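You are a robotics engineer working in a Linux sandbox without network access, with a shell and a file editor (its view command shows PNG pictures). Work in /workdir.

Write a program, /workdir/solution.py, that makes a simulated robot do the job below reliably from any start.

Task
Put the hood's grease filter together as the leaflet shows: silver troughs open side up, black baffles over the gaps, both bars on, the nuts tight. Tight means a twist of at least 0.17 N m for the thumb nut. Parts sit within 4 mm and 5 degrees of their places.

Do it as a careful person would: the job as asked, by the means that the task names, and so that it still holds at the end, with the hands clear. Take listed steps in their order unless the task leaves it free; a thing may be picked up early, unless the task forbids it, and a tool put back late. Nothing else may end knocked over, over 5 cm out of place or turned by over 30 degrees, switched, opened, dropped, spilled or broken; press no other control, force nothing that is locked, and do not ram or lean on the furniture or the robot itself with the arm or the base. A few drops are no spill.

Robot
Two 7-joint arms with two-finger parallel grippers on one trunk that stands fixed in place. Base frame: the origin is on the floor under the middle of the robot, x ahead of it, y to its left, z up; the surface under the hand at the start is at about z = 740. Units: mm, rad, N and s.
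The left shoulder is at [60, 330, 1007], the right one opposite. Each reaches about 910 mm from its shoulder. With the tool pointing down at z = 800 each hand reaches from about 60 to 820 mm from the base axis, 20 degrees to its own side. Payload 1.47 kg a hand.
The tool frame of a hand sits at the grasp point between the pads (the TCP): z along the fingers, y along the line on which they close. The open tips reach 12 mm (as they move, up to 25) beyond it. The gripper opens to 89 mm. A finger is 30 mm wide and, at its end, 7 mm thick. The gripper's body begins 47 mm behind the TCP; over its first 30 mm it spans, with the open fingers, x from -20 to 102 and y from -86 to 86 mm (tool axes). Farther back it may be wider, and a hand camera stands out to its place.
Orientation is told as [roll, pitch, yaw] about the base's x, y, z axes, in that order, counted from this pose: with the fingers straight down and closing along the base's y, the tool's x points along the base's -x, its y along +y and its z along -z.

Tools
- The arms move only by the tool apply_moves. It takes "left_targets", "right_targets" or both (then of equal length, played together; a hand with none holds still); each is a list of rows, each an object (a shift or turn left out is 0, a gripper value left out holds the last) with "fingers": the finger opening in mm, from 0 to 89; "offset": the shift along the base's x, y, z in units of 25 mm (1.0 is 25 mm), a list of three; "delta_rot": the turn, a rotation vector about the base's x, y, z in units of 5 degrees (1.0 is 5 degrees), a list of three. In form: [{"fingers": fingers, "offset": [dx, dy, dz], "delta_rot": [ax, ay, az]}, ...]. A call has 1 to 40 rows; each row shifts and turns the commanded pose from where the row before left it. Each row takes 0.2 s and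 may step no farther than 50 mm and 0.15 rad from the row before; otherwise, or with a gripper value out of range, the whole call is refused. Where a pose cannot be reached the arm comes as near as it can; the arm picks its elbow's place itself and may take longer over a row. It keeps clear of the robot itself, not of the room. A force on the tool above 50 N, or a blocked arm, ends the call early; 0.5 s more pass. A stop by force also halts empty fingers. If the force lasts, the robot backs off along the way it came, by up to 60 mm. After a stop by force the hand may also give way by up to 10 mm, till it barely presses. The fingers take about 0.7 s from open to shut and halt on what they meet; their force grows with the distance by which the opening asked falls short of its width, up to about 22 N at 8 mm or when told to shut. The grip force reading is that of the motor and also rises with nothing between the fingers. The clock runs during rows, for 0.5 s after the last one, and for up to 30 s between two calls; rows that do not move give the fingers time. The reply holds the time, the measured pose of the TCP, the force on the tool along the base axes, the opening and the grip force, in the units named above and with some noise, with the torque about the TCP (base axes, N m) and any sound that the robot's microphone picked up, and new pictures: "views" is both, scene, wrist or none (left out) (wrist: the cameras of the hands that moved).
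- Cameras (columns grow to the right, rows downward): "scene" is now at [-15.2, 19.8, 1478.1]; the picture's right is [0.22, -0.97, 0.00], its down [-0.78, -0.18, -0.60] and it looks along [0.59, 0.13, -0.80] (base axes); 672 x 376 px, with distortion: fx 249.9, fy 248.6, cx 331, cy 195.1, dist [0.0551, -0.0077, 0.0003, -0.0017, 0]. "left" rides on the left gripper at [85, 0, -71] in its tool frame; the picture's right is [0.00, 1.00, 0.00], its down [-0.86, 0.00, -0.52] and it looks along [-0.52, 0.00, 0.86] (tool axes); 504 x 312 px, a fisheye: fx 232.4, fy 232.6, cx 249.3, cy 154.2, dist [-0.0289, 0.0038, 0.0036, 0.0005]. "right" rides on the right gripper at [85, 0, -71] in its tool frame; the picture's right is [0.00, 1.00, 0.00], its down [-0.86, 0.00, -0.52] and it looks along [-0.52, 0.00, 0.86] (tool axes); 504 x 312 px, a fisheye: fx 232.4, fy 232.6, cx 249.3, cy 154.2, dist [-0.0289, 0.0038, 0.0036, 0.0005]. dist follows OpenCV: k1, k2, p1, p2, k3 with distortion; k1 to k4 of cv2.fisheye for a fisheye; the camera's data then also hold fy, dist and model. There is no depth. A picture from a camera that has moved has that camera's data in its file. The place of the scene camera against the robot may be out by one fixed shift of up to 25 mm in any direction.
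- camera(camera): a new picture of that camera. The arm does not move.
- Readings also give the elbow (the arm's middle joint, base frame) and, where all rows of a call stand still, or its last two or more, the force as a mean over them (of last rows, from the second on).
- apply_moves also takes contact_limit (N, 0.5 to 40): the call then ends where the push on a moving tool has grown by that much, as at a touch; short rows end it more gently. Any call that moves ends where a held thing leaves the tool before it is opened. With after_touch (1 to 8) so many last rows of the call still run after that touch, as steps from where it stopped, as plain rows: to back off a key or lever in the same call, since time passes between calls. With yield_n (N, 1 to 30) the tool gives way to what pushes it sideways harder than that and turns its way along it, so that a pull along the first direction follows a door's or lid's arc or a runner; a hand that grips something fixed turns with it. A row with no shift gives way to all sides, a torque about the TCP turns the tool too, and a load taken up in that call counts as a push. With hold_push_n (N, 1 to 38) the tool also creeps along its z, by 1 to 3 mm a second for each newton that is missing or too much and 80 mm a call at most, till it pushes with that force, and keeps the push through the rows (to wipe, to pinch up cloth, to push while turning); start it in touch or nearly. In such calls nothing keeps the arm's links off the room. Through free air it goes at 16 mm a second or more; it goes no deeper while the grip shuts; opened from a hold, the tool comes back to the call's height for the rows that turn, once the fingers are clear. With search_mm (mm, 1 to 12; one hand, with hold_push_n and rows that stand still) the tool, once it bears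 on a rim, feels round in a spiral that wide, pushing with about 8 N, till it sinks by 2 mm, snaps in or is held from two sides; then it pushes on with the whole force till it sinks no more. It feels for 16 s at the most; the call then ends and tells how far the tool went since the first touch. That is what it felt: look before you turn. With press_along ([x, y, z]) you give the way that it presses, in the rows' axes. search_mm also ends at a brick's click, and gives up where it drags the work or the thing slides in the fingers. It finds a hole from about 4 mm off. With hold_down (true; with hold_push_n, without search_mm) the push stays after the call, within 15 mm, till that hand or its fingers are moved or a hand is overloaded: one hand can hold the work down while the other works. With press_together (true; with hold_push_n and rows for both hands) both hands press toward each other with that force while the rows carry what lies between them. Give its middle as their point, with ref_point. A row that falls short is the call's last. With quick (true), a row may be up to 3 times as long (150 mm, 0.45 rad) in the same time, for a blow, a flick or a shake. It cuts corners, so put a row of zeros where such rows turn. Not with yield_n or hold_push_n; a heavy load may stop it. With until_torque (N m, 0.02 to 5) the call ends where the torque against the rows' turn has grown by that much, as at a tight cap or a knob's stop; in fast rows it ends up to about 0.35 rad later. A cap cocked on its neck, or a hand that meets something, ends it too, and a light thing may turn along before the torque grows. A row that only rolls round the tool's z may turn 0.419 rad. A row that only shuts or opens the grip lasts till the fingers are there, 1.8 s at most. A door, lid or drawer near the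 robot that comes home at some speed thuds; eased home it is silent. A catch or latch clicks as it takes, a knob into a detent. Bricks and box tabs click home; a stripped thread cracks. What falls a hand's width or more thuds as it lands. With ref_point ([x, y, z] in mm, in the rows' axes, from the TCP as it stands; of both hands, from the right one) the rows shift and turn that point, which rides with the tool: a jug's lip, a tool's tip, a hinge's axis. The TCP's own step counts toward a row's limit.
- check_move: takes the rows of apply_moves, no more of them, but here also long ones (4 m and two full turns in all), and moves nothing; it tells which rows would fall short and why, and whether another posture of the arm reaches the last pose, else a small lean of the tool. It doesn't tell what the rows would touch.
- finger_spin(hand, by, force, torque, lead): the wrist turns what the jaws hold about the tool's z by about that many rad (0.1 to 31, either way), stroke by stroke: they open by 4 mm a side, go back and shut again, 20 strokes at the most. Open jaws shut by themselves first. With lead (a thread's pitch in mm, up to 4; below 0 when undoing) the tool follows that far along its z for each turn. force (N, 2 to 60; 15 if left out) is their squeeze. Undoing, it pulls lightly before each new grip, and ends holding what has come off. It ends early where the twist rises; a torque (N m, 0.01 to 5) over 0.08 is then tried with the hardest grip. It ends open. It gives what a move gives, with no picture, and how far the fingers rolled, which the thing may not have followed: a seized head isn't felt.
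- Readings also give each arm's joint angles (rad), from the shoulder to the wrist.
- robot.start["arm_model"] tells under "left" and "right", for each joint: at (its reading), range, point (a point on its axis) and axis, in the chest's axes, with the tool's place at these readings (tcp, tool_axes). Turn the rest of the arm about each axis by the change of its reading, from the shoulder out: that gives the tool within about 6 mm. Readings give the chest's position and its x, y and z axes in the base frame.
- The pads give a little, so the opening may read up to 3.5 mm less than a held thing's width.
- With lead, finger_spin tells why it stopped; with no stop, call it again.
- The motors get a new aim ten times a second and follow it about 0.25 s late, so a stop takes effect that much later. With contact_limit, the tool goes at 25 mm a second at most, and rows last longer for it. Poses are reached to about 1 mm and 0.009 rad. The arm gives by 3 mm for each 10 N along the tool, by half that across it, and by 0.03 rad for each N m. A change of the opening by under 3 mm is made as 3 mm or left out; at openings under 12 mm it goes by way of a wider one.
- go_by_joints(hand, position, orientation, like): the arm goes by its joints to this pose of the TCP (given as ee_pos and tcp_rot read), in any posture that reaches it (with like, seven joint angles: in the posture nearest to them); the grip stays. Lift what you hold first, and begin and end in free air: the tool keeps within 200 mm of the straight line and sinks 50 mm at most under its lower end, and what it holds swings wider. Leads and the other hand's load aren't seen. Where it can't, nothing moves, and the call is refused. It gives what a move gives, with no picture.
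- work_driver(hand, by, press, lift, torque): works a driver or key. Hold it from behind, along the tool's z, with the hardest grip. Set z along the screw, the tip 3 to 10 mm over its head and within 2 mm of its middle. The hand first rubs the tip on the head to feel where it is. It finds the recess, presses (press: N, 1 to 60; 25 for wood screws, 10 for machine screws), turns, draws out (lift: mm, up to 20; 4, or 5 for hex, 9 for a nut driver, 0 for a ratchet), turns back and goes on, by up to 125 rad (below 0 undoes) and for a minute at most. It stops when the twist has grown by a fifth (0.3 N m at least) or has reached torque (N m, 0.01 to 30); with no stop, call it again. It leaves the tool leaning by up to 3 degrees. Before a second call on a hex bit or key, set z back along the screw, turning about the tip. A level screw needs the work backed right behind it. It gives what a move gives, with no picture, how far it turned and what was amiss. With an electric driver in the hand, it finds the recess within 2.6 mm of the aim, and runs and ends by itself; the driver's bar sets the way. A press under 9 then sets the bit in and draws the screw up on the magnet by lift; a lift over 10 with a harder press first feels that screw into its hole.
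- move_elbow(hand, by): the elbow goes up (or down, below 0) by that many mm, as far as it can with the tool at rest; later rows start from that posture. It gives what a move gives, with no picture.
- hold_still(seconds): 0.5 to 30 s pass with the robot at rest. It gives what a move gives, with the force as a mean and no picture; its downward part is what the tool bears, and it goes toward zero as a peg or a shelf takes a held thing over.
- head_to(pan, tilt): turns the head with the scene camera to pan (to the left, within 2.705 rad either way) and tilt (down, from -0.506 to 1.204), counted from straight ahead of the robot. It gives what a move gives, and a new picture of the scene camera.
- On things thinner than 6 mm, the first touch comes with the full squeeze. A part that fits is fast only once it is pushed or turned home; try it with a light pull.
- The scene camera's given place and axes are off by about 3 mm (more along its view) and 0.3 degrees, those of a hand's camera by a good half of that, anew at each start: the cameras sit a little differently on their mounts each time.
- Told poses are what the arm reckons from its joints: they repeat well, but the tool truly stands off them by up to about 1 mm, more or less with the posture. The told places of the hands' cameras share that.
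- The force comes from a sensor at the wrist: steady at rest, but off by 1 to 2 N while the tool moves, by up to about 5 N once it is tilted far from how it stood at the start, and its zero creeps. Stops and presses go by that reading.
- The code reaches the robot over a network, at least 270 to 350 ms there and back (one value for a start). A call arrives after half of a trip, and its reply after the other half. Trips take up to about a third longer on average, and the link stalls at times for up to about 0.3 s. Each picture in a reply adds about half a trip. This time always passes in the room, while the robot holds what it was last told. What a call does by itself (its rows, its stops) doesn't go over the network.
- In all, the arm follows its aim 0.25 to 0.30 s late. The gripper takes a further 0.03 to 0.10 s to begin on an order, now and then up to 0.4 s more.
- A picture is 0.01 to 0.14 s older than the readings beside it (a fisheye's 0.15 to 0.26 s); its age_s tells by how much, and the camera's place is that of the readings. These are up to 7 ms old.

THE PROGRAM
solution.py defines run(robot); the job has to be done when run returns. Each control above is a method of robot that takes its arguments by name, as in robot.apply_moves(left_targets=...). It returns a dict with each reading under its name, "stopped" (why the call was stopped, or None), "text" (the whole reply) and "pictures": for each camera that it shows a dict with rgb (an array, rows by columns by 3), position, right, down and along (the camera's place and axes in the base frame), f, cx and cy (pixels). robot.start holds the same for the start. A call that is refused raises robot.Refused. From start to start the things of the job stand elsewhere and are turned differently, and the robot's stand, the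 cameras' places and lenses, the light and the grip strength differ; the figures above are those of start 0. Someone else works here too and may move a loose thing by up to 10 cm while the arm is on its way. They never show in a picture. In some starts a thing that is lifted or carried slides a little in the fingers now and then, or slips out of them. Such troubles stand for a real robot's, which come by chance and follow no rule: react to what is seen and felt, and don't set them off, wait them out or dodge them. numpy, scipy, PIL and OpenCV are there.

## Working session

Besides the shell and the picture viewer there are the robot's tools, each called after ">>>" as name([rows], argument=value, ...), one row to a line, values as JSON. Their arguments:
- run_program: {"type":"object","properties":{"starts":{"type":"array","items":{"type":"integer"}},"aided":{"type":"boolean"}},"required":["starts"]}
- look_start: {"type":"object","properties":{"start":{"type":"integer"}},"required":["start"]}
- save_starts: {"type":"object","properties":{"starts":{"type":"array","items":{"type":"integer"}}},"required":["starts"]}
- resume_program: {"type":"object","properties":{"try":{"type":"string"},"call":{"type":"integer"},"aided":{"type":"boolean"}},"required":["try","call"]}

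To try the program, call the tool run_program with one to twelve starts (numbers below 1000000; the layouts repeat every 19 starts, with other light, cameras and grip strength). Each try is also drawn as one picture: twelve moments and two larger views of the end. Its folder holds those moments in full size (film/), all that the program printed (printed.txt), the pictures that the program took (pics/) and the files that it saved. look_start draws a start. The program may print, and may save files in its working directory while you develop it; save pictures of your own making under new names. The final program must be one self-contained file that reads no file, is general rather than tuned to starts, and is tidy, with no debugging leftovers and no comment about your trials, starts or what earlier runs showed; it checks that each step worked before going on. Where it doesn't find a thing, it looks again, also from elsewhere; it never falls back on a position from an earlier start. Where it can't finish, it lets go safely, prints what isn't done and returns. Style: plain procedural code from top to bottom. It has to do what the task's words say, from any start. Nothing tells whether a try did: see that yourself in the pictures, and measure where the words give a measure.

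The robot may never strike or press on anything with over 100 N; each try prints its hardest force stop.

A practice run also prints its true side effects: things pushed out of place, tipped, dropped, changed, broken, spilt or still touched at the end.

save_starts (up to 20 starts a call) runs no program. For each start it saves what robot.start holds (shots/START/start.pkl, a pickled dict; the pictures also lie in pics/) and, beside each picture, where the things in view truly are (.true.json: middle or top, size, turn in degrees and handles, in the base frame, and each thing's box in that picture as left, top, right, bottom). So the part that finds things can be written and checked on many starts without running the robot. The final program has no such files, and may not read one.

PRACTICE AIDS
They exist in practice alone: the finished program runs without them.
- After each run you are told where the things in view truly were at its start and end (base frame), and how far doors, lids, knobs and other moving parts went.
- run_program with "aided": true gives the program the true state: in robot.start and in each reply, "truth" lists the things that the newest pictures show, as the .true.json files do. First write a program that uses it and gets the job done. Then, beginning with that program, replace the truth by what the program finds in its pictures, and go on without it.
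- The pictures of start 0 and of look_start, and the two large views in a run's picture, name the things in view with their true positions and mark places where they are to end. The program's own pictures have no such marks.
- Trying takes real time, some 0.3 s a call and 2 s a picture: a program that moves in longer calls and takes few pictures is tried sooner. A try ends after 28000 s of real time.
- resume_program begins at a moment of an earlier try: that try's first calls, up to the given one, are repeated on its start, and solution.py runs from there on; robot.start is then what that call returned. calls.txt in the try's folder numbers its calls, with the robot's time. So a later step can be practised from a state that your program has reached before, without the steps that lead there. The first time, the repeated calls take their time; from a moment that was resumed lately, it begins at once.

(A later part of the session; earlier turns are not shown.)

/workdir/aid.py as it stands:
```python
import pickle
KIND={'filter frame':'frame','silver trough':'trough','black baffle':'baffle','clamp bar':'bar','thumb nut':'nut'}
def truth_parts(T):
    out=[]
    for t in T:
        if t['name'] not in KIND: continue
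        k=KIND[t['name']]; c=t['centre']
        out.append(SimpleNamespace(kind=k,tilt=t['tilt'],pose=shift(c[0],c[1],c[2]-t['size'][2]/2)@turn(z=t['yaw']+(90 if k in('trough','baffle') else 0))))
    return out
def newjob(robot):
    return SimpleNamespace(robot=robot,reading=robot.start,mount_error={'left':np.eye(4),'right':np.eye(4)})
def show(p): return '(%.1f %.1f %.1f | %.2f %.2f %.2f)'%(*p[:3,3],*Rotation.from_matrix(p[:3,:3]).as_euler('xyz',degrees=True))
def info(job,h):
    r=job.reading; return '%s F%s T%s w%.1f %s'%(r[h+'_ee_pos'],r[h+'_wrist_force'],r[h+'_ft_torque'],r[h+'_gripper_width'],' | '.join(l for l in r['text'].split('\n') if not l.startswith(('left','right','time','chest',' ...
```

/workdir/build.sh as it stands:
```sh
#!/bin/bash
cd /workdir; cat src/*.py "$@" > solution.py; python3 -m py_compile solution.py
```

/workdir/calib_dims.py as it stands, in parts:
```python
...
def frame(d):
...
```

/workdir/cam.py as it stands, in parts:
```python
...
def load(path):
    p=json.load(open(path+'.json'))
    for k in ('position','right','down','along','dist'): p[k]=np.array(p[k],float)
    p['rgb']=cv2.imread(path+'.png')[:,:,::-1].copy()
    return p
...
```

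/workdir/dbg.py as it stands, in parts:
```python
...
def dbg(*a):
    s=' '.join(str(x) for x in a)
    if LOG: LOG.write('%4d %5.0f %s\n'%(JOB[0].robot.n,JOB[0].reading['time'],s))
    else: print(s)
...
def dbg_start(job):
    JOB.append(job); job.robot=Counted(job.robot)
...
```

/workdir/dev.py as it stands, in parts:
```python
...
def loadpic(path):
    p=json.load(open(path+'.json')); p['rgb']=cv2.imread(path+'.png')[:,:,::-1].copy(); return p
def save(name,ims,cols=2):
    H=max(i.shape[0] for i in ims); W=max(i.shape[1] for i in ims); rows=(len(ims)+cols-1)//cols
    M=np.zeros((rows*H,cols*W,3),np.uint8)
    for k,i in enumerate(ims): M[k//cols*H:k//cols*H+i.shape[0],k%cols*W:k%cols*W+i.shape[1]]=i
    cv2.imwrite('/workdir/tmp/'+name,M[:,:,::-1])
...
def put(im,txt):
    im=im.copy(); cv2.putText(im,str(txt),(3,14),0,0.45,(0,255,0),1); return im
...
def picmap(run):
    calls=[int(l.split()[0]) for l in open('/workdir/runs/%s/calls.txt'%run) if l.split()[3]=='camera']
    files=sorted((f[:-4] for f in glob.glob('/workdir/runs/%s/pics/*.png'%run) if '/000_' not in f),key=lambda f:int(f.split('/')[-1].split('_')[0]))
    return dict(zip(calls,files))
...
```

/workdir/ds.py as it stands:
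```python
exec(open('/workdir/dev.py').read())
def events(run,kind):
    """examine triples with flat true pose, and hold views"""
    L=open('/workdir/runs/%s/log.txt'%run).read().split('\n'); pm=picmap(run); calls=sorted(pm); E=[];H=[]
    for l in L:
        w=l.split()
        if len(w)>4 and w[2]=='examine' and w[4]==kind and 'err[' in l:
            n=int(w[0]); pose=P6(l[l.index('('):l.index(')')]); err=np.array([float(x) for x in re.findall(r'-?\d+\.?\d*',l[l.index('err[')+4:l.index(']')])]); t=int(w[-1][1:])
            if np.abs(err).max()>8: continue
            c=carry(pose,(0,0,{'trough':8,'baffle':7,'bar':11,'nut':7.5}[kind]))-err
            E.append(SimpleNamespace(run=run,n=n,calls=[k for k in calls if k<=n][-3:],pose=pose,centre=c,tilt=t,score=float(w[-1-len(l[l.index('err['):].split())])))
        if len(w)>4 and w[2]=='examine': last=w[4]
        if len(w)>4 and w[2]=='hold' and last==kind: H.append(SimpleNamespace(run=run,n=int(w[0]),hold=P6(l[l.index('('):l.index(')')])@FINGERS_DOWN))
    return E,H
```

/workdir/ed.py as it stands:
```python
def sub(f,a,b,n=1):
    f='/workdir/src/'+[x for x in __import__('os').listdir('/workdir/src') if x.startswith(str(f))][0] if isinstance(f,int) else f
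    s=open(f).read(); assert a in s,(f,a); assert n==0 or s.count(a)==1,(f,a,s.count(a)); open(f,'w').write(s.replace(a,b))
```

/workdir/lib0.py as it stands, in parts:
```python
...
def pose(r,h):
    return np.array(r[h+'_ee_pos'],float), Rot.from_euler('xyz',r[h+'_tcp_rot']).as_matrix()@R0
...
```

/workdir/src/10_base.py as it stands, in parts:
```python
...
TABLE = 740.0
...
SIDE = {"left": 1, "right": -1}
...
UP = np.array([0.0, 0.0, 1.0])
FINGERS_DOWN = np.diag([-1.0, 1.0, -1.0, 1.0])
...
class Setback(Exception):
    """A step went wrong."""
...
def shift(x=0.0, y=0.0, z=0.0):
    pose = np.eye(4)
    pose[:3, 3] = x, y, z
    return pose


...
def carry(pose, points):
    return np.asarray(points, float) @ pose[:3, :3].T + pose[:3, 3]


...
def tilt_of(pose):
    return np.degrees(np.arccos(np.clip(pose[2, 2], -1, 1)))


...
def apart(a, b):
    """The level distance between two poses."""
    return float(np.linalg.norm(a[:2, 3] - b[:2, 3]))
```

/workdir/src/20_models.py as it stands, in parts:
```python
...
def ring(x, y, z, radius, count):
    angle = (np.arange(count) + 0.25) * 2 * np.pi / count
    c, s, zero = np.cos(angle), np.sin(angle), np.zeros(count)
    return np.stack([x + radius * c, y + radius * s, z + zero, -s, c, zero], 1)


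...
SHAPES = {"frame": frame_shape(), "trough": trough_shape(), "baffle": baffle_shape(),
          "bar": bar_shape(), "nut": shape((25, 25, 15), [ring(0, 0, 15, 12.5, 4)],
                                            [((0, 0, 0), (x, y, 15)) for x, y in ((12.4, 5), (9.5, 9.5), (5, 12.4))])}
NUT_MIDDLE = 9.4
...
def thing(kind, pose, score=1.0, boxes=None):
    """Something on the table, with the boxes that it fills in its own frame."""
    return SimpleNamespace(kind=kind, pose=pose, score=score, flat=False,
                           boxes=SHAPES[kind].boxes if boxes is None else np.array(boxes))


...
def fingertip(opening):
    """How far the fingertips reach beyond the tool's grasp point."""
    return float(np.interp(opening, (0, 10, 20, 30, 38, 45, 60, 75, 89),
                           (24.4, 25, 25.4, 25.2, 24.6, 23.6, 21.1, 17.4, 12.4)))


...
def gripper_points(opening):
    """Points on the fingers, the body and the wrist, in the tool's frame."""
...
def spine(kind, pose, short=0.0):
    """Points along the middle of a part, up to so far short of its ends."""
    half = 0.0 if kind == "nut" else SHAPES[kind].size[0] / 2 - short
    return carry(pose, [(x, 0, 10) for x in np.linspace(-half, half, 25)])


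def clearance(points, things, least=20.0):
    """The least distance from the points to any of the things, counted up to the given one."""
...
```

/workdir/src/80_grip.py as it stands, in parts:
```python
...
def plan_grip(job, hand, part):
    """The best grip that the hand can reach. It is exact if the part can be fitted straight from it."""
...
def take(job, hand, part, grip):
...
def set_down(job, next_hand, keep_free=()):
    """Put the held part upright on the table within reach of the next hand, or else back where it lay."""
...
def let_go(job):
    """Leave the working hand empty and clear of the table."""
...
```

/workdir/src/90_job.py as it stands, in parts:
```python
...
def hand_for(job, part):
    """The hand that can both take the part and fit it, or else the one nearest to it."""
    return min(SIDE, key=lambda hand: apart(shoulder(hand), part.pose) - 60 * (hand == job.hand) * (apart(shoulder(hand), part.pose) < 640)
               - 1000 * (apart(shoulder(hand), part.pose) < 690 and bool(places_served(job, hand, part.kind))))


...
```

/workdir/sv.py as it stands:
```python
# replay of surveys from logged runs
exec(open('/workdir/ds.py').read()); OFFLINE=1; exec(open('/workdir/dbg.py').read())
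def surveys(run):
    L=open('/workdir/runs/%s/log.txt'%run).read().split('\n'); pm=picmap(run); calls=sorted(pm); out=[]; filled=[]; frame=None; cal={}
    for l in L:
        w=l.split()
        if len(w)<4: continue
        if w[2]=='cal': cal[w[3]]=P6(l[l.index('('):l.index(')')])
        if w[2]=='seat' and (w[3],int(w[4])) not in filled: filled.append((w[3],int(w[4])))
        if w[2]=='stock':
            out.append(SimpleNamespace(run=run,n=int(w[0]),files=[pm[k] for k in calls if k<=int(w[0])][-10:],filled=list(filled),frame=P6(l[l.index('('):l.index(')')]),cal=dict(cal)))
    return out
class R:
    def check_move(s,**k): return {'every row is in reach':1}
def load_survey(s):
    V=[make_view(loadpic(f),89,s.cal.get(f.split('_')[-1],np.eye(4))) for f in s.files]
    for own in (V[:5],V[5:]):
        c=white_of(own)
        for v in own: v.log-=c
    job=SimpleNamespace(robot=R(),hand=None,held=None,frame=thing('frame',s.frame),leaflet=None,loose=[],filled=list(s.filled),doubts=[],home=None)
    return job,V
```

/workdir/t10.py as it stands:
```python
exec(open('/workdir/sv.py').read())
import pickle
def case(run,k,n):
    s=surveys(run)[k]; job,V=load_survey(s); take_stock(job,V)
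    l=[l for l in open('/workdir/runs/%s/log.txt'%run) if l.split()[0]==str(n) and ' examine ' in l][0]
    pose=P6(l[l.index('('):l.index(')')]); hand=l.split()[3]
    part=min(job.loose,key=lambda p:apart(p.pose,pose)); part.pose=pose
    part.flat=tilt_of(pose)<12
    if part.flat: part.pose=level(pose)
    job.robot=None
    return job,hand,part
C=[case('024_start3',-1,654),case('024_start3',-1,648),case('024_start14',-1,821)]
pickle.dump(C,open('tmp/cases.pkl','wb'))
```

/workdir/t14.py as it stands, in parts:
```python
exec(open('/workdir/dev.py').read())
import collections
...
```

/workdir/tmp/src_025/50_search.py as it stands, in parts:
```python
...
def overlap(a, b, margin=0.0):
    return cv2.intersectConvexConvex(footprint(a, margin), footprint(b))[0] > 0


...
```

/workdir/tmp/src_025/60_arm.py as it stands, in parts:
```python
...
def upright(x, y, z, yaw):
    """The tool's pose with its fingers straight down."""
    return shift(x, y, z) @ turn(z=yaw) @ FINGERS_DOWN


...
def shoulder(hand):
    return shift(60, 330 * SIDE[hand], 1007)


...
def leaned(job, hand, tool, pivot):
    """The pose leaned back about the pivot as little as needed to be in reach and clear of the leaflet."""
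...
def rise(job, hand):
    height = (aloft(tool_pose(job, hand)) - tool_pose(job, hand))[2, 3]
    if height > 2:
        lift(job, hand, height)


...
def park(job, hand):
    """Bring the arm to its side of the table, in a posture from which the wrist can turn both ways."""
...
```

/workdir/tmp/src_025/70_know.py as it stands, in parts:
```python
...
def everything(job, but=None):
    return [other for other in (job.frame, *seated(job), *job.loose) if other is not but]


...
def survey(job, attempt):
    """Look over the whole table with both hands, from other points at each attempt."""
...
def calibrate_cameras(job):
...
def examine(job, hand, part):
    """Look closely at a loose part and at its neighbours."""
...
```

```bash
cd /workdir && grep -v " aim" runs/026_start17/log.txt | cut -c1-190 | tail -24; python3 - <<'EOF'
exec(open('/workdir/dev.py').read())
pm=picmap('026_start17'); ks=sorted(pm)
save('m.png',[put(loadpic(pm[k])['rgb'],k) for k in ks[-3:]]+[cv2.resize(cv2.imread(sorted(glob.glob('/workdir/runs/026_start17/film/*'))[-4])[:,:,::-1],(504,312))],2)
EOF
```

```text
  24    37 stock frame (638.1 140.6 740.0 | 0.00 -0.00 90.03) 1.33 ['1.33', '0.94', '0.86'] leaflet [850. 158.] 0.96 3
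  24    37     trough (516,395,748|0.87) (618,415,745|0.86) (661,397,746|0.86) (734,415,747|0.84) (792,415,747|0.79)
  24    37     baffle (783,-143,747|1.06) (724,-140,746|1.06) (602,-135,742|0.92) (664,-138,743|0.89)
  24    37     bar (678,552,748|0.95) (663,-275,746|0.94)
  24    37     nut (538,-94,744|0.90) (512,-170,753|0.90) (546,-30,744|0.89) (518,-220,744|0.81)
  30    58 cal right (-1.4 1.4 -1.8 | -0.12 -0.03 -0.01) (640.4 140.6 740.0 | -0.00 -0.01 89.68) [0.82 0.85 0.81]
  36    70 examine right nut (518.5 -218.9 749.0 | 2.49 -0.31 -0.01) 0.91 err[1.4 0.8 1.5] t0
  37    70    grip w25/38 room 5.0 shallow 4.9 exact 0 cost 23.3
  39    76    near (511.1 -207.0 778.7 | 0.00 -25.00 -60.00) seen 0.72 1.0
  43    83    shut [510.5, -207.1, 779.1] F[-0.1, 0.2, 0.1] T[-0.03, 0.0, 0.0] w24.8 
  47    93    down (480.4 121.5 766.8 | 0.00 55.00 -90.00) above 4.0 True
  55   112 examine right nut (477.8 149.7 753.3 | 3.82 88.94 -84.36) 0.82 err[1.  0.2 0.4] t90
  56   112    grip w25/38 room 5.0 shallow 0.0 exact 0 cost 0.9
  58   116    near (477.7 153.3 771.2 | 0.00 -15.00 -88.19) seen 0.82 0.7
  61   122    shut [477.5, 153.5, 771.3] F[-0.3, 0.1, 0.2] T[-0.02, 0.01, 0.0] w25.2 
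  65   129    down (480.4 128.2 766.8 | 0.00 55.00 -90.00) above 35.3 True
  65   129 SETBACK the nut could not be set down
  89   169 stock frame (638.5 140.2 740.0 | 0.00 -0.00 89.99) 1.39 ['1.39', '0.93', '0.86'] leaflet [850. 158.] 0.96 3
  89   169     trough (517,396,748|0.90) (613,415,748|0.86) (734,415,747|0.85) (794,415,746|0.84) (660,397,746|0.84)
  89   169     baffle (780,-143,751|1.07) (601,-136,747|0.97) (721,-137,748|0.95) (661,-138,747|0.90)
  89   169     bar (661,-276,747|0.96) (678,553,748|0.95)
  89   169     nut (538,-92,753|0.90) (510,-170,753|0.90) (538,-32,753|0.90) (534,-4,744|0.85)
  97   199 examine right nut (532.8 5.5 755.2 | -177.70 76.60 100.91) 0.79 err[ 0.8  0.3 -0.5] t105
```

View /workdir/tmp/m.png

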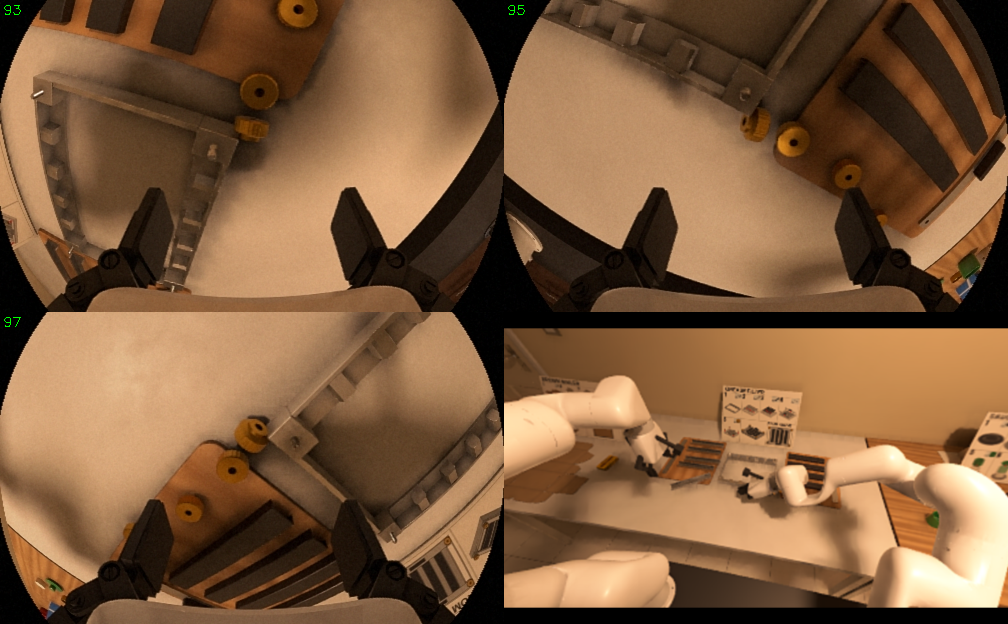

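```bash
cd /workdir && python3 - <<'EOF'
from ed import sub
sub(80,'''def holding(job):''','''def drag_clear(job, hand, part):
    """Press the shut fingertips on a part that is hemmed in and drag it to where it has more room; tell whether there was a way."""
    solid = carry(part.pose, SHAPES[part.kind].boxes.reshape(-1, 3))
    middle = (solid.min(0) + solid.max(0)) / 2
    outline = np.vstack([spine(part.kind, part.pose) + (*point[:2], 0) for point in ring(0, 0, 0, SHAPES[part.kind].size[1] / 2, 12)])
    outline[:, 2] = max(middle[2], TABLE + 7)
    around = everything(job, but=part) + [job.leaflet] + (job.boards if solid[:, 2].min() < TABLE + 4 else [])
    ways = ring(0, 0, 0, 36, 24)[:, :3]
    way = max(ways, key=lambda way: sum(clearance(outline + share * way, around, 25) for share in (0.2, 0.4, 0.7, 1)) - way[0] / 12)
    for yaw in range(60, 240, 15):
        tool = leaned(job, hand, upright(*middle[:2], solid[:, 2].max() + fingertip(0), SIDE[hand] * yaw), middle)[0]
        if tool is not None:
            points = carry(tool, gripper_points(0))
            lowest = points[points[:, 2] < points[:, 2].min() + 2].mean(0)
            tool = shift(*(middle - lowest)[:2], solid[:, 2].max() + 5 - lowest[2]) @ tool
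            if clearance(carry(shift(z=-7) @ tool, gripper_points(0)), around) > 1.5 and in_reach(job, hand, tool):
                approach(job, hand, part, tool, 0)
                feel(job, hand, -10 * UP, 2, step=2)
                job.reading = job.robot.apply_moves(**{hand + "_targets": [{"offset": (way / 18 / 25).tolist()}] * 18}, hold_push_n=3)
                dbg('   dragged', way.round(), info(job, hand))  #DBG
                part.pose = shift(*way) @ part.pose
                rise(job, hand)
                return True
    return False


def holding(job):''')
sub(90,'''    crowding = [other for other in job.loose if other.kind != kind and any(overlap(part, other, 25) for part in parts)]
    if not crowding:
        raise Setback(f"no {kind} can be gripped where it lies")
    move_aside(job, crowding[0])


def move_aside(job, part, keep_free=()):
    hand = min(SIDE, key=lambda hand: apart(shoulder(hand), part.pose))
    examine(job, hand, part)
    grip = plan_grip(job, hand, part)
    if not grip:
        raise Setback(f"a {part.kind} is in the way and cannot be gripped")
    take(job, hand, part, grip)
    set_down(job, hand, keep_free)
''','''    crowding = [other for other in job.loose if other.kind != kind and any(overlap(part, other, 25) for part in parts)]
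    if not (any(move_aside(job, other) for other in crowding) or any(drag_clear(job, hand_for(job, part), part) for part in parts)):
        raise Setback(f"no {kind} can be gripped where it lies")


def move_aside(job, part, keep_free=()):
    """Put a part down somewhere else; tell whether it could be gripped."""
    hand = min(SIDE, key=lambda hand: apart(shoulder(hand), part.pose))
    examine(job, hand, part)
    grip = plan_grip(job, hand, part)
    if grip:
        take(job, hand, part, grip)
        set_down(job, hand, keep_free)
    return bool(grip)
''')
sub(90,'''        move_aside(job, part, [thing("frame", shift(*share * way) @ job.frame.pose) for share in (0.5, 1)])
''','''        if not move_aside(job, part, [thing("frame", shift(*share * way) @ job.frame.pose) for share in (0.5, 1)]):
            raise Setback(f"a {part.kind} is in the frame's way and cannot be gripped")
''')
EOF
cat > t19.py <<'EOF'
exec(open('/workdir/sv.py').read())
import pickle
exec(open('t10.py').read().split('C=[')[0].split('import pickle')[1])
C=pickle.load(open('tmp/cases.pkl','rb'))
if len(C)==3: C.append(case('026_start17',-1,97)); pickle.dump(C,open('tmp/cases.pkl','wb'))
in_reach=lambda *a:True
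def approach(job,hand,part,tool,f): print(' tool',show(tool@FINGERS_DOWN))
feel=rise=lambda *a,**k:0
info=lambda *a:''
for job,hand,part in C:
    job.robot=SimpleNamespace(apply_moves=lambda **k:0)
    print('case',show(part.pose), carry(part.pose,(0,0,NUT_MIDDLE)).round(1)); print(drag_clear(job,hand,part))
    g=plan_grip(job,hand,part); print('  then',g and (show(g.tool@FINGERS_DOWN),round(g.shallow,1),round(g.room,1)))
EOF
python3 t19.py | tail -21
```

```text
    nut (538,-92,753|0.90) (510,-170,753|0.90) (538,-32,753|0.89) (534,-4,744|0.85)
case (897.0 -229.8 740.0 | 0.00 0.00 -0.01) [ 897.  -229.8  749.4]
 tool (894.5 -238.1 786.2 | 27.96 -11.35 -62.83)
   dragged [36.  2.  0.] 
True
  then None
case (648.4 -28.2 772.2 | -167.89 35.57 119.46) [649.3 -33.8 764.7]
 tool (649.1 -32.7 809.7 | 0.00 0.00 -60.00)
   dragged [-32.  16.   0.] 
True
  then ('(619.5 -33.3 785.4 | 0.00 55.00 -80.79)', np.float64(4.2), np.float64(1.5))
case (839.2 163.1 755.4 | 179.67 -1.09 -180.00) [839.  163.2 746. ]
 tool (839.7 167.9 785.8 | -17.18 -5.45 60.82)
   dragged [-36.  -2.   0.] 
True
  then ('(790.3 160.8 770.1 | 0.00 45.00 180.00)', np.float64(5.7), 5)
case (532.8 5.5 755.2 | -177.70 76.60 100.91) [534.2  -3.5 753. ]
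 tool (533.9 -1.7 796.7 | 0.00 0.00 165.00)
   dragged [-35.   7.   0.] 
True
  then ('(500.1 -5.1 771.6 | 0.00 -25.00 98.55)', np.float64(0.0), np.float64(4.8))
```

```bash
cd /workdir && python3 - <<'EOF'
from ed import sub
sub(80,'''    ways = ring(0, 0, 0, 36, 24)[:, :3]
    way = max(ways, key=lambda way: sum(clearance(outline + share * way, around, 25) for share in (0.2, 0.4, 0.7, 1)) - way[0] / 12)
''','''    way = max(ring(0, 0, 0, 36, 24)[:, :3],
              key=lambda way: sum(clearance(outline + share * way, around, 25) for share in (0.2, 0.4, 0.7, 1))
              - way[0] / 12 - 2 * max(700, apart(shoulder(hand), shift(*middle + way))))
''')
EOF
cat > exp12.py <<'EOF'


def run(robot):
    job = SimpleNamespace(robot=robot, reading=robot.start, hand=None, held=None, frame=None, leaflet=None, loose=[], filled=[],
                          doubts=[], calibrated=set(), checked=set(), home=None,
                          mount_error={hand: np.eye(4) for hand in SIDE}, white={hand: 0.0 for hand in SIDE})
    dbg_start(job)
    if robot.start['time']>1: job.hand='right'
    park(job, "right"); park(job, "left")
    survey(job, 0); job.calibrated.add('left'); calibrate_cameras(job)
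    hand='right'
    nuts=sorted((p for p in job.loose if p.kind=='nut'),key=lambda p:-p.pose[1,3])
    baf=sorted((p for p in job.loose if p.kind=='baffle'),key=lambda p:p.pose[0,3])
    for part in nuts[:3]+baf[:1]:
        try:
            examine(job,hand,part); a=part.pose; g0=bool(plan_grip(job,hand,part))
            ok=drag_clear(job,hand,part); want=part.pose
            examine(job,hand,part)
            print(part.kind,g0,ok,round(tilt_of(a)),(want-a)[:2,3].round(),'->',(part.pose-a)[:2,3].round(),round(tilt_of(part.pose)),bool(plan_grip(job,hand,part)))
        except Setback as e:
            print(part.kind,e); dbg('SETBACK',e,info(job,hand)); let_go(job)
EOF
./build.sh aid.py dbg.py exp12.py; tail -3 runs/026_start17/calls.txt
```

```text
95 195.1 s camera
96 199.0 s apply_moves
97 199.3 s camera
```

>>> resume_program(try="026_start17", call=97, aided=true)

```text
start 17: the program ran to its end; ended at 440 s after 120 calls; force stops 0; side effects: none; picture: runs/027_start17/film.png
truly, at the start (base frame, mm): filter frame middle [640.0, 140.0, 759.0], turned -90.0 degrees; silver trough middle [517.0, 396.0, 756.0], turned -150.0 degrees; silver trough middle [615.0, 415.0, 756.0], turned 0.0 degrees; silver trough middle [662.0, 397.0, 756.0], turned -178.0 degrees; silver trough middle [735.0, 415.0, 756.0], turned 0.0 degrees; silver trough middle [795.0, 415.0, 756.0], turned 0.0 degrees; black baffle middle [601.0, -137.0, 755.0], turned -2.0 degrees; black baffle middle [661.0, -139.0, 755.0], turned -2.0 degrees; black baffle middle [721.0, -141.0, 755.0], turned -2.0 degrees; black baffle middle [781.0, -143.0, 755.0], turned -2.0 degrees; clamp bar middle [680.0, 553.0, 759.0], turned 0.0 degrees; clamp bar middle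 [661.0, -277.0, 759.0], turned -2.0 degrees; thumb nut middle [539.0, -32.0, 755.0], turned -92.0 degrees; thumb nut middle [537.0, -93.0, 755.0], turned 9.0 degrees; thumb nut middle [509.0, -173.0, 755.0], turned 122.0 degrees; thumb nut middle [517.0, -220.0, 755.0], turned 88.0 degrees
truly, at the end (base frame, mm): filter frame middle [640.0, 140.0, 759.0], turned -90.0 degrees; silver trough middle [517.0, 396.0, 756.0], turned -150.0 degrees; silver trough middle [615.0, 415.0, 756.0], turned 0.0 degrees; silver trough middle [662.0, 397.0, 756.0], turned -178.0 degrees; silver trough middle [735.0, 415.0, 756.0], turned 0.0 degrees; silver trough middle [795.0, 415.0, 756.0], turned 0.0 degrees; black baffle middle [617.0, -119.0, 755.0], turned -2.0 degrees; black baffle middle [661.0, -139.0, 755.0], turned -2.0 degrees; black baffle middle [721.0, -141.0, 755.0], turned -2.0 degrees; black baffle middle [781.0, -143.0, 755.0], turned -2.0 degrees; clamp bar middle [680.0, 553.0, 759.0], turned 0.0 degrees; clamp bar middle [661.0, -277.0, 759.0], turned -2.0 degrees; thumb nut middle [558.0, -60.0, 755.0], turned -92.0 degrees; thumb nut middle [493.0, -108.0, 753.0], turned 84.0 degrees; thumb nut middle [509.0, -173.0, 755.0], turned 122.0 degrees; thumb nut middle [517.0, 0.0, 753.0], turned 2.0 degrees
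nut False True 109 [-35.   7.] -> [-16.   1.] 90 False
nut True True 0 [ 20. -30.] -> [ 19. -28.] 0 True
nut True True 0 [-30. -20.] -> [-36. -15.] 92 True
baffle True True 0 [24. 27.] -> [16. 17.] 0 True
```

>>> run_program(starts=[18,10], aided=true)

```text
start 18: the program ran to its end; ended at 242 s after 125 calls; force stops 0; side effects: none; picture: runs/028_start18/film.png
truly, at the start (base frame, mm): filter frame middle [590.0, 40.0, 759.0], turned -90.0 degrees; silver trough middle [492.0, 302.0, 756.0], turned 2.0 degrees; silver trough middle [552.0, 305.0, 756.0], turned 2.0 degrees; silver trough middle [612.0, 307.0, 756.0], turned 2.0 degrees; silver trough middle [672.0, 310.0, 756.0], turned 2.0 degrees; silver trough middle [732.0, 313.0, 756.0], turned 2.0 degrees; black baffle middle [553.0, -222.0, 755.0], turned -3.0 degrees; black baffle middle [613.0, -225.0, 755.0], turned -3.0 degrees; black baffle middle [673.0, -229.0, 755.0], turned -3.0 degrees; black baffle middle [733.0, -233.0, 755.0], turned -3.0 degrees; clamp bar middle [611.0, 445.0, 759.0], turned 2.0 degrees; clamp bar middle [610.0, -363.0, 759.0], turned -3.0 degrees; thumb nut middle [448.0, -144.0, 752.0], turned 91.0 degrees; thumb nut middle [467.0, -266.0, 755.0], turned -161.0 degrees; thumb nut middle [493.0, -315.0, 755.0], turned -5.0 degrees; thumb nut middle [446.0, -188.0, 752.0], turned -98.0 degrees
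truly, at the end (base frame, mm): filter frame middle [590.0, 40.0, 759.0], turned -90.0 degrees; silver trough middle [492.0, 302.0, 756.0], turned 2.0 degrees; silver trough middle [552.0, 305.0, 756.0], turned 2.0 degrees; silver trough middle [612.0, 307.0, 756.0], turned 2.0 degrees; silver trough middle [672.0, 310.0, 756.0], turned 2.0 degrees; silver trough middle [732.0, 313.0, 756.0], turned 2.0 degrees; black baffle middle [575.0, -221.0, 755.0], turned -3.0 degrees; black baffle middle [614.0, -225.0, 755.0], turned -3.0 degrees; black baffle middle [673.0, -229.0, 755.0], turned -3.0 degrees; black baffle middle [733.0, -233.0, 755.0], turned -3.0 degrees; clamp bar middle [611.0, 445.0, 759.0], turned 2.0 degrees; clamp bar middle [610.0, -363.0, 759.0], turned -3.0 degrees; thumb nut middle [415.0, -141.0, 747.0], turned 132.0 degrees; thumb nut middle [447.0, -266.0, 751.0], turned -160.0 degrees; thumb nut middle [493.0, -315.0, 755.0], turned -5.0 degrees; thumb nut middle [416.0, -198.0, 752.0], turned -99.0 degrees
nut True True 89 [-35.   7.] -> [-40.   2.] 178 True
nut True True 87 [-34. -12.] -> [-31.  -9.] 88 True
nut True True 0 [-36.  -2.] -> [-14.  -0.] 43 True
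baffle the baffle is not where it was seen

start 10: the program ran to its end; ended at 239 s after 124 calls; force stops 0; side effects: none; picture: runs/028_start10/film.png
truly, at the start (base frame, mm): filter frame middle [572.0, 46.0, 759.0], turned -94.0 degrees; silver trough middle [487.0, 311.0, 756.0], turned 3.0 degrees; silver trough middle [547.0, 314.0, 756.0], turned 3.0 degrees; silver trough middle [607.0, 317.0, 756.0], turned 3.0 degrees; silver trough middle [667.0, 320.0, 756.0], turned 3.0 degrees; silver trough middle [727.0, 323.0, 756.0], turned 3.0 degrees; black baffle middle [561.0, -223.0, 755.0], turned 0.0 degrees; black baffle middle [621.0, -223.0, 755.0], turned 0.0 degrees; black baffle middle [681.0, -223.0, 755.0], turned 0.0 degrees; black baffle middle [741.0, -224.0, 755.0], turned 0.0 degrees; clamp bar middle [605.0, 455.0, 759.0], turned 3.0 degrees; clamp bar middle [625.0, -361.0, 759.0], turned 0.0 degrees; thumb nut middle [501.0, -142.0, 755.0], turned -90.0 degrees; thumb nut middle [459.0, -208.0, 752.0], turned 159.0 degrees; thumb nut middle [458.0, -134.0, 751.0], turned 98.0 degrees; thumb nut middle [466.0, -300.0, 755.0], turned -90.0 degrees
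truly, at the end (base frame, mm): filter frame middle [572.0, 46.0, 759.0], turned -94.0 degrees; silver trough middle [487.0, 311.0, 756.0], turned 3.0 degrees; silver trough middle [547.0, 314.0, 756.0], turned 3.0 degrees; silver trough middle [607.0, 317.0, 756.0], turned 3.0 degrees; silver trough middle [667.0, 320.0, 756.0], turned 3.0 degrees; silver trough middle [727.0, 323.0, 756.0], turned 3.0 degrees; black baffle middle [543.0, -206.0, 755.0], turned 0.0 degrees; black baffle middle [621.0, -223.0, 755.0], turned 0.0 degrees; black baffle middle [681.0, -223.0, 755.0], turned 0.0 degrees; black baffle middle [741.0, -224.0, 755.0], turned 0.0 degrees; clamp bar middle [605.0, 455.0, 759.0], turned 3.0 degrees; clamp bar middle [625.0, -361.0, 759.0], turned 0.0 degrees; thumb nut middle [504.0, -175.0, 755.0], turned -90.0 degrees; thumb nut middle [441.0, -208.0, 747.0], turned 163.0 degrees; thumb nut middle [446.0, -130.0, 747.0], turned 104.0 degrees; thumb nut middle [466.0, -300.0, 755.0], turned -90.0 degrees
nut True True 42 [-36.  -2.] -> [-17.   4.] 0 True
nut True True 0 [  2. -36.] -> [  2. -33.] 0 True
nut True True 49 [-36.  -2.] -> [-24.  -0.] 0 True
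baffle True True 0 [-27.  24.] -> [-17.  17.] 0 True
```

```bash
cd /workdir && python3 - <<'EOF'
from ed import sub
sub(80,'''                part.pose = shift(*way) @ part.pose
                rise(job, hand)''','''                part.pose = shift(*0.7 * way) @ part.pose
                rise(job, hand)''')
EOF
for f in src/*.py; do grep -v '#DBG' $f | awk -v f=$f '{ if (length($0)>120) print f": "length($0)": "$0 }'; done
```

```text
src/20_models.py: 121:     edges = [line((0, y, z), (95, y, z), spacing) for y, z, spacing in ((14.5, 15.6, 6), (15.2, 0.9, 6), (12.6, 1.6, 9))]
src/20_models.py: 123:         local = local[((local > other.boxes.min((0, 1)) - least) & (local < other.boxes.max((0, 1)) + least)).all(1), None]
src/30_pictures.py: 122:                            focal=np.array([picture["f"], picture["fy"]]), centre=np.array([picture["cx"], picture["cy"]]),
src/40_fit.py: 122:     return SimpleNamespace(**{key: np.vstack([vars(p)[key] for p in found]) for key in vars(found[0])}) if found else None
src/40_fit.py: 121:         tries = np.vstack([best, np.repeat(best, 800 // len(best), 0) + random.normal(size=(800, 6)) * freedom * spread])
src/50_search.py: 122:     return SimpleNamespace(grid=grid, z=z, edges=edges / (total + 0.03), seen=total > 0.03, log=colour / total[..., None])
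src/50_search.py: 122:         middle, (length, width), yaw = cv2.minAreaRect(ground.grid[outline[:, 0, 1], outline[:, 0, 0]].astype(np.float32))
src/60_arm.py: 125:     return {"offset": ((end[:3, 3] - start[:3, 3]) / 25).tolist(), "delta_rot": (turn_of(end @ inverse(start)) / 5).tolist()}
src/60_arm.py: 125:                                          orientation=[0, 0, SIDE[hand] * np.pi / 2], like=[-0.2, -0.3, 0, 2.2, 0, 1.1, -1.8])
src/70_know.py: 122:         crossed = part.kind != "nut" and any(overlap(part, other, -2) for other in everything(job) if other.kind != "nut")
src/70_know.py: 124:             views = look_from(job, hand, [upright(min(x, 620), y, TABLE + 110, SIDE[hand] * yaw) for yaw in (60, 150, 240)],
src/70_know.py: 123:         views = look_from(job, hand, [upright(*middle + 83 * UP, SIDE[hand] * yaw) @ shift(-15) for yaw in (250, 150, 50)],
src/70_know.py: 124:         views = look_from(job, hand, [above @ shift(*offset) for offset in ((-60, -30, -100), (0, 0, -125), (30, 35, -75))],
src/70_know.py: 126:         starts = [part.pose @ shift(z=8) @ turn(*tilt) @ shift(z=-8) for tilt in ((0, 0), (18, 0), (-18, 0), (0, 5), (0, -5))]
src/80_grip.py: 131:     return [(part.pose @ turn(z=flip) @ shift(along, across, how.height) @ FINGERS_DOWN, width, cost + abs(along - how.along) / 20)
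src/80_grip.py: 130:             grip.cost = cost + lean / 5 + grip.shallow / 2 - 1.5 * grip.room + wrist_strain(hand, grip.tool) / 25 - 3 * grip.exact
src/80_grip.py: 122:     return next((grip for grip in sorted(grips, key=lambda grip: grip.cost)[:25] if in_reach(job, hand, grip.tool)), None)
src/80_grip.py: 121:         pose, score = locate(part.kind, part.pose, [view], (2, 1.5, 0.5, 0.5, 0.3, 0.7), everything(job, but=part), span)
src/80_grip.py: 124:     """Draw a long part that lies too far off for a grip nearer, with the fingertips behind it; tell whether that worked."""
src/80_grip.py: 122:             if clearance(carry(tool, gripper_points(40)), around + [part, job.leaflet]) > 2 and in_reach(job, hand, tool):
src/80_grip.py: 132:     """Press the shut fingertips on a part that is hemmed in and drag it to where it has more room; tell whether there was a way."""
src/80_grip.py: 134:     outline = np.vstack([spine(part.kind, part.pose) + (*point[:2], 0) for point in ring(0, 0, 0, SHAPES[part.kind].size[1] / 2, 12)])
src/80_grip.py: 134:                 job.reading = job.robot.apply_moves(**{hand + "_targets": [{"offset": (way / 18 / 25).tolist()}] * 18}, hold_push_n=3)
src/80_grip.py: 125:             tool = shift(*spot - carry(tool, middle.mean(0))[:2], TABLE - carry(tool, gripper_points(25))[:, 2].min()) @ tool
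src/80_grip.py: 123:             cells = np.clip((points[:, :2] - job.bare.grid[0, 0]) / CELL, 0, np.array(job.bare.mask.shape) - 1).astype(int)
src/80_grip.py: 125:             if (job.bare.mask[tuple(cells.T)].all() and on_table(job, points.mean(0)) and clearance(points, around, 48) >= 48
src/90_job.py: 124:     if not holding(job) or score < 0.5 or abs(hold[0, 3] - HANDLING[held.kind].along) > (2.5 if held.kind == "nut" else 20):
src/90_job.py: 129:     """Tap the held nut on its stud, first well off the middle and then where the hole is likeliest, until it sinks on freely."""
src/90_job.py: 132:     views = look_from(job, hand, [place @ turn(z=SIDE[hand] * yaw) @ shift(z=35) @ inverse(held.hold) for yaw in (150, -30)], place)
src/90_job.py: 129:     views = look_from(job, hand, [place @ turn(z=SIDE[hand] * yaw) @ shift(z=75) @ FINGERS_DOWN for yaw in (90, -30)], place, 89)
src/90_job.py: 139:     return min(SIDE, key=lambda hand: apart(shoulder(hand), part.pose) - 60 * (hand == job.hand) * (apart(shoulder(hand), part.pose) < 640)
src/90_job.py: 132:     if not (any(move_aside(job, other) for other in crowding) or any(drag_clear(job, hand_for(job, part), part) for part in parts)):
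src/90_job.py: 132:     """Slide the frame over the table by its near side: drawn in a firm grip, but pushed in a loose one so that it cannot dig in."""
src/90_job.py: 123:         distance = next((d for d in range(10, 220, 5) if all_in_reach(job, shift(*d * heading) @ job.frame.pose, 8)), None)
src/90_job.py: 122:             in_way = [part for part in job.loose if clearance(swept, [part]) < min(3.0, 0.7 * clearance(outline, [part]))]
src/90_job.py: 128:     job = SimpleNamespace(robot=robot, reading=robot.start, hand=None, held=None, frame=None, leaflet=None, loose=[], filled=[],
```

```bash
cd /workdir && python3 - <<'EOF'
import glob,re,numpy as np
T=[]
for f in sorted(glob.glob('/workdir/runs/02[345]_*/log.txt')):
    L=open(f).read().split('\n'); cur=[]
    for l in L:
        w=l.split()
        if len(w)<3: continue
        if w[2]=='spin':
            m=re.search(r'rolled: ([\d.]+) \| strokes: (\d+)',l); z=float(re.findall(r'-?\d+\.?\d*',l[l.index('['):])[2]); cur.append((float(m.group(1)),int(m.group(2)),z))
        elif cur:
            tot=sum(c[0] for c in cur); T.append((tot,len(cur)))
            if not 36<tot<44 or len(cur)>4 or cur[0][0]<15: print(f.split('/')[-2],w[0],round(tot,1),cur)
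            cur=[]
T=np.array(T); print(len(T),np.percentile(T[:,0],[5,25,50,75,95]),np.bincount(T[:,1].astype(int)))
EOF
cat runs/025_start47/printed.txt | tail -5 | cut -c1-300
```

```text
023_start11 485 60.9 [(19.722, 7, 804.5), (15.708, 6, 802.7), (11.345, 10, 801.7), (14.155, 8, 800.9)]
023_start14 661 44.5 [(19.373, 7, 801.7), (15.708, 6, 798.9), (9.442, 7, 798.1), (0.017, 2, 798.0)]
023_start17 699 46.6 [(17.453, 7, 801.8), (15.533, 6, 799.7), (7.906, 9, 799.6), (5.742, 8, 798.9)]
023_start2 545 45.5 [(17.628, 7, 804.1), (15.533, 6, 801.4), (10.489, 7, 800.5), (1.868, 4, 800.2)]
024_start0 515 40.6 [(17.628, 7, 802.9), (15.533, 6, 800.8), (7.33, 7, 800.8), (0.035, 5, 800.9), (0.035, 5, 801.0)]
024_start0 706 1.8 [(1.798, 4, 798.7)]
024_start14 614 1.7 [(1.745, 2, 805.3), (0.0, 0, 805.3), (0.0, 0, 805.3), (0.0, 0, 805.3), (0.0, 0, 805.3)]
024_start3 509 4.0 [(4.014, 2, 804.8), (0.0, 0, 804.8), (0.0, 0, 804.8), (0.0, 0, 804.8), (0.0, 0, 804.8)]
024_start9 496 41.0 [(9.547, 9, 806.4), (12.235, 7, 804.4), (11.467, 8, 803.0), (7.732, 5, 800.9)]
025_start39 464 47.3 [(17.628, 7, 803.3), (15.708, 6, 801.3), (9.407, 9, 799.7), (4.59, 7, 799.6)]
025_start47 499 38.0 [(9.547, 9, 803.2), (11.519, 8, 800.0), (15.376, 7, 797.4), (1.518, 3, 797.3)]
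127 [37.42   37.751  38.1    39.977  43.2088] [  0   1   2 109  12   3]
The filter is assembled and its nuts are tight.
```

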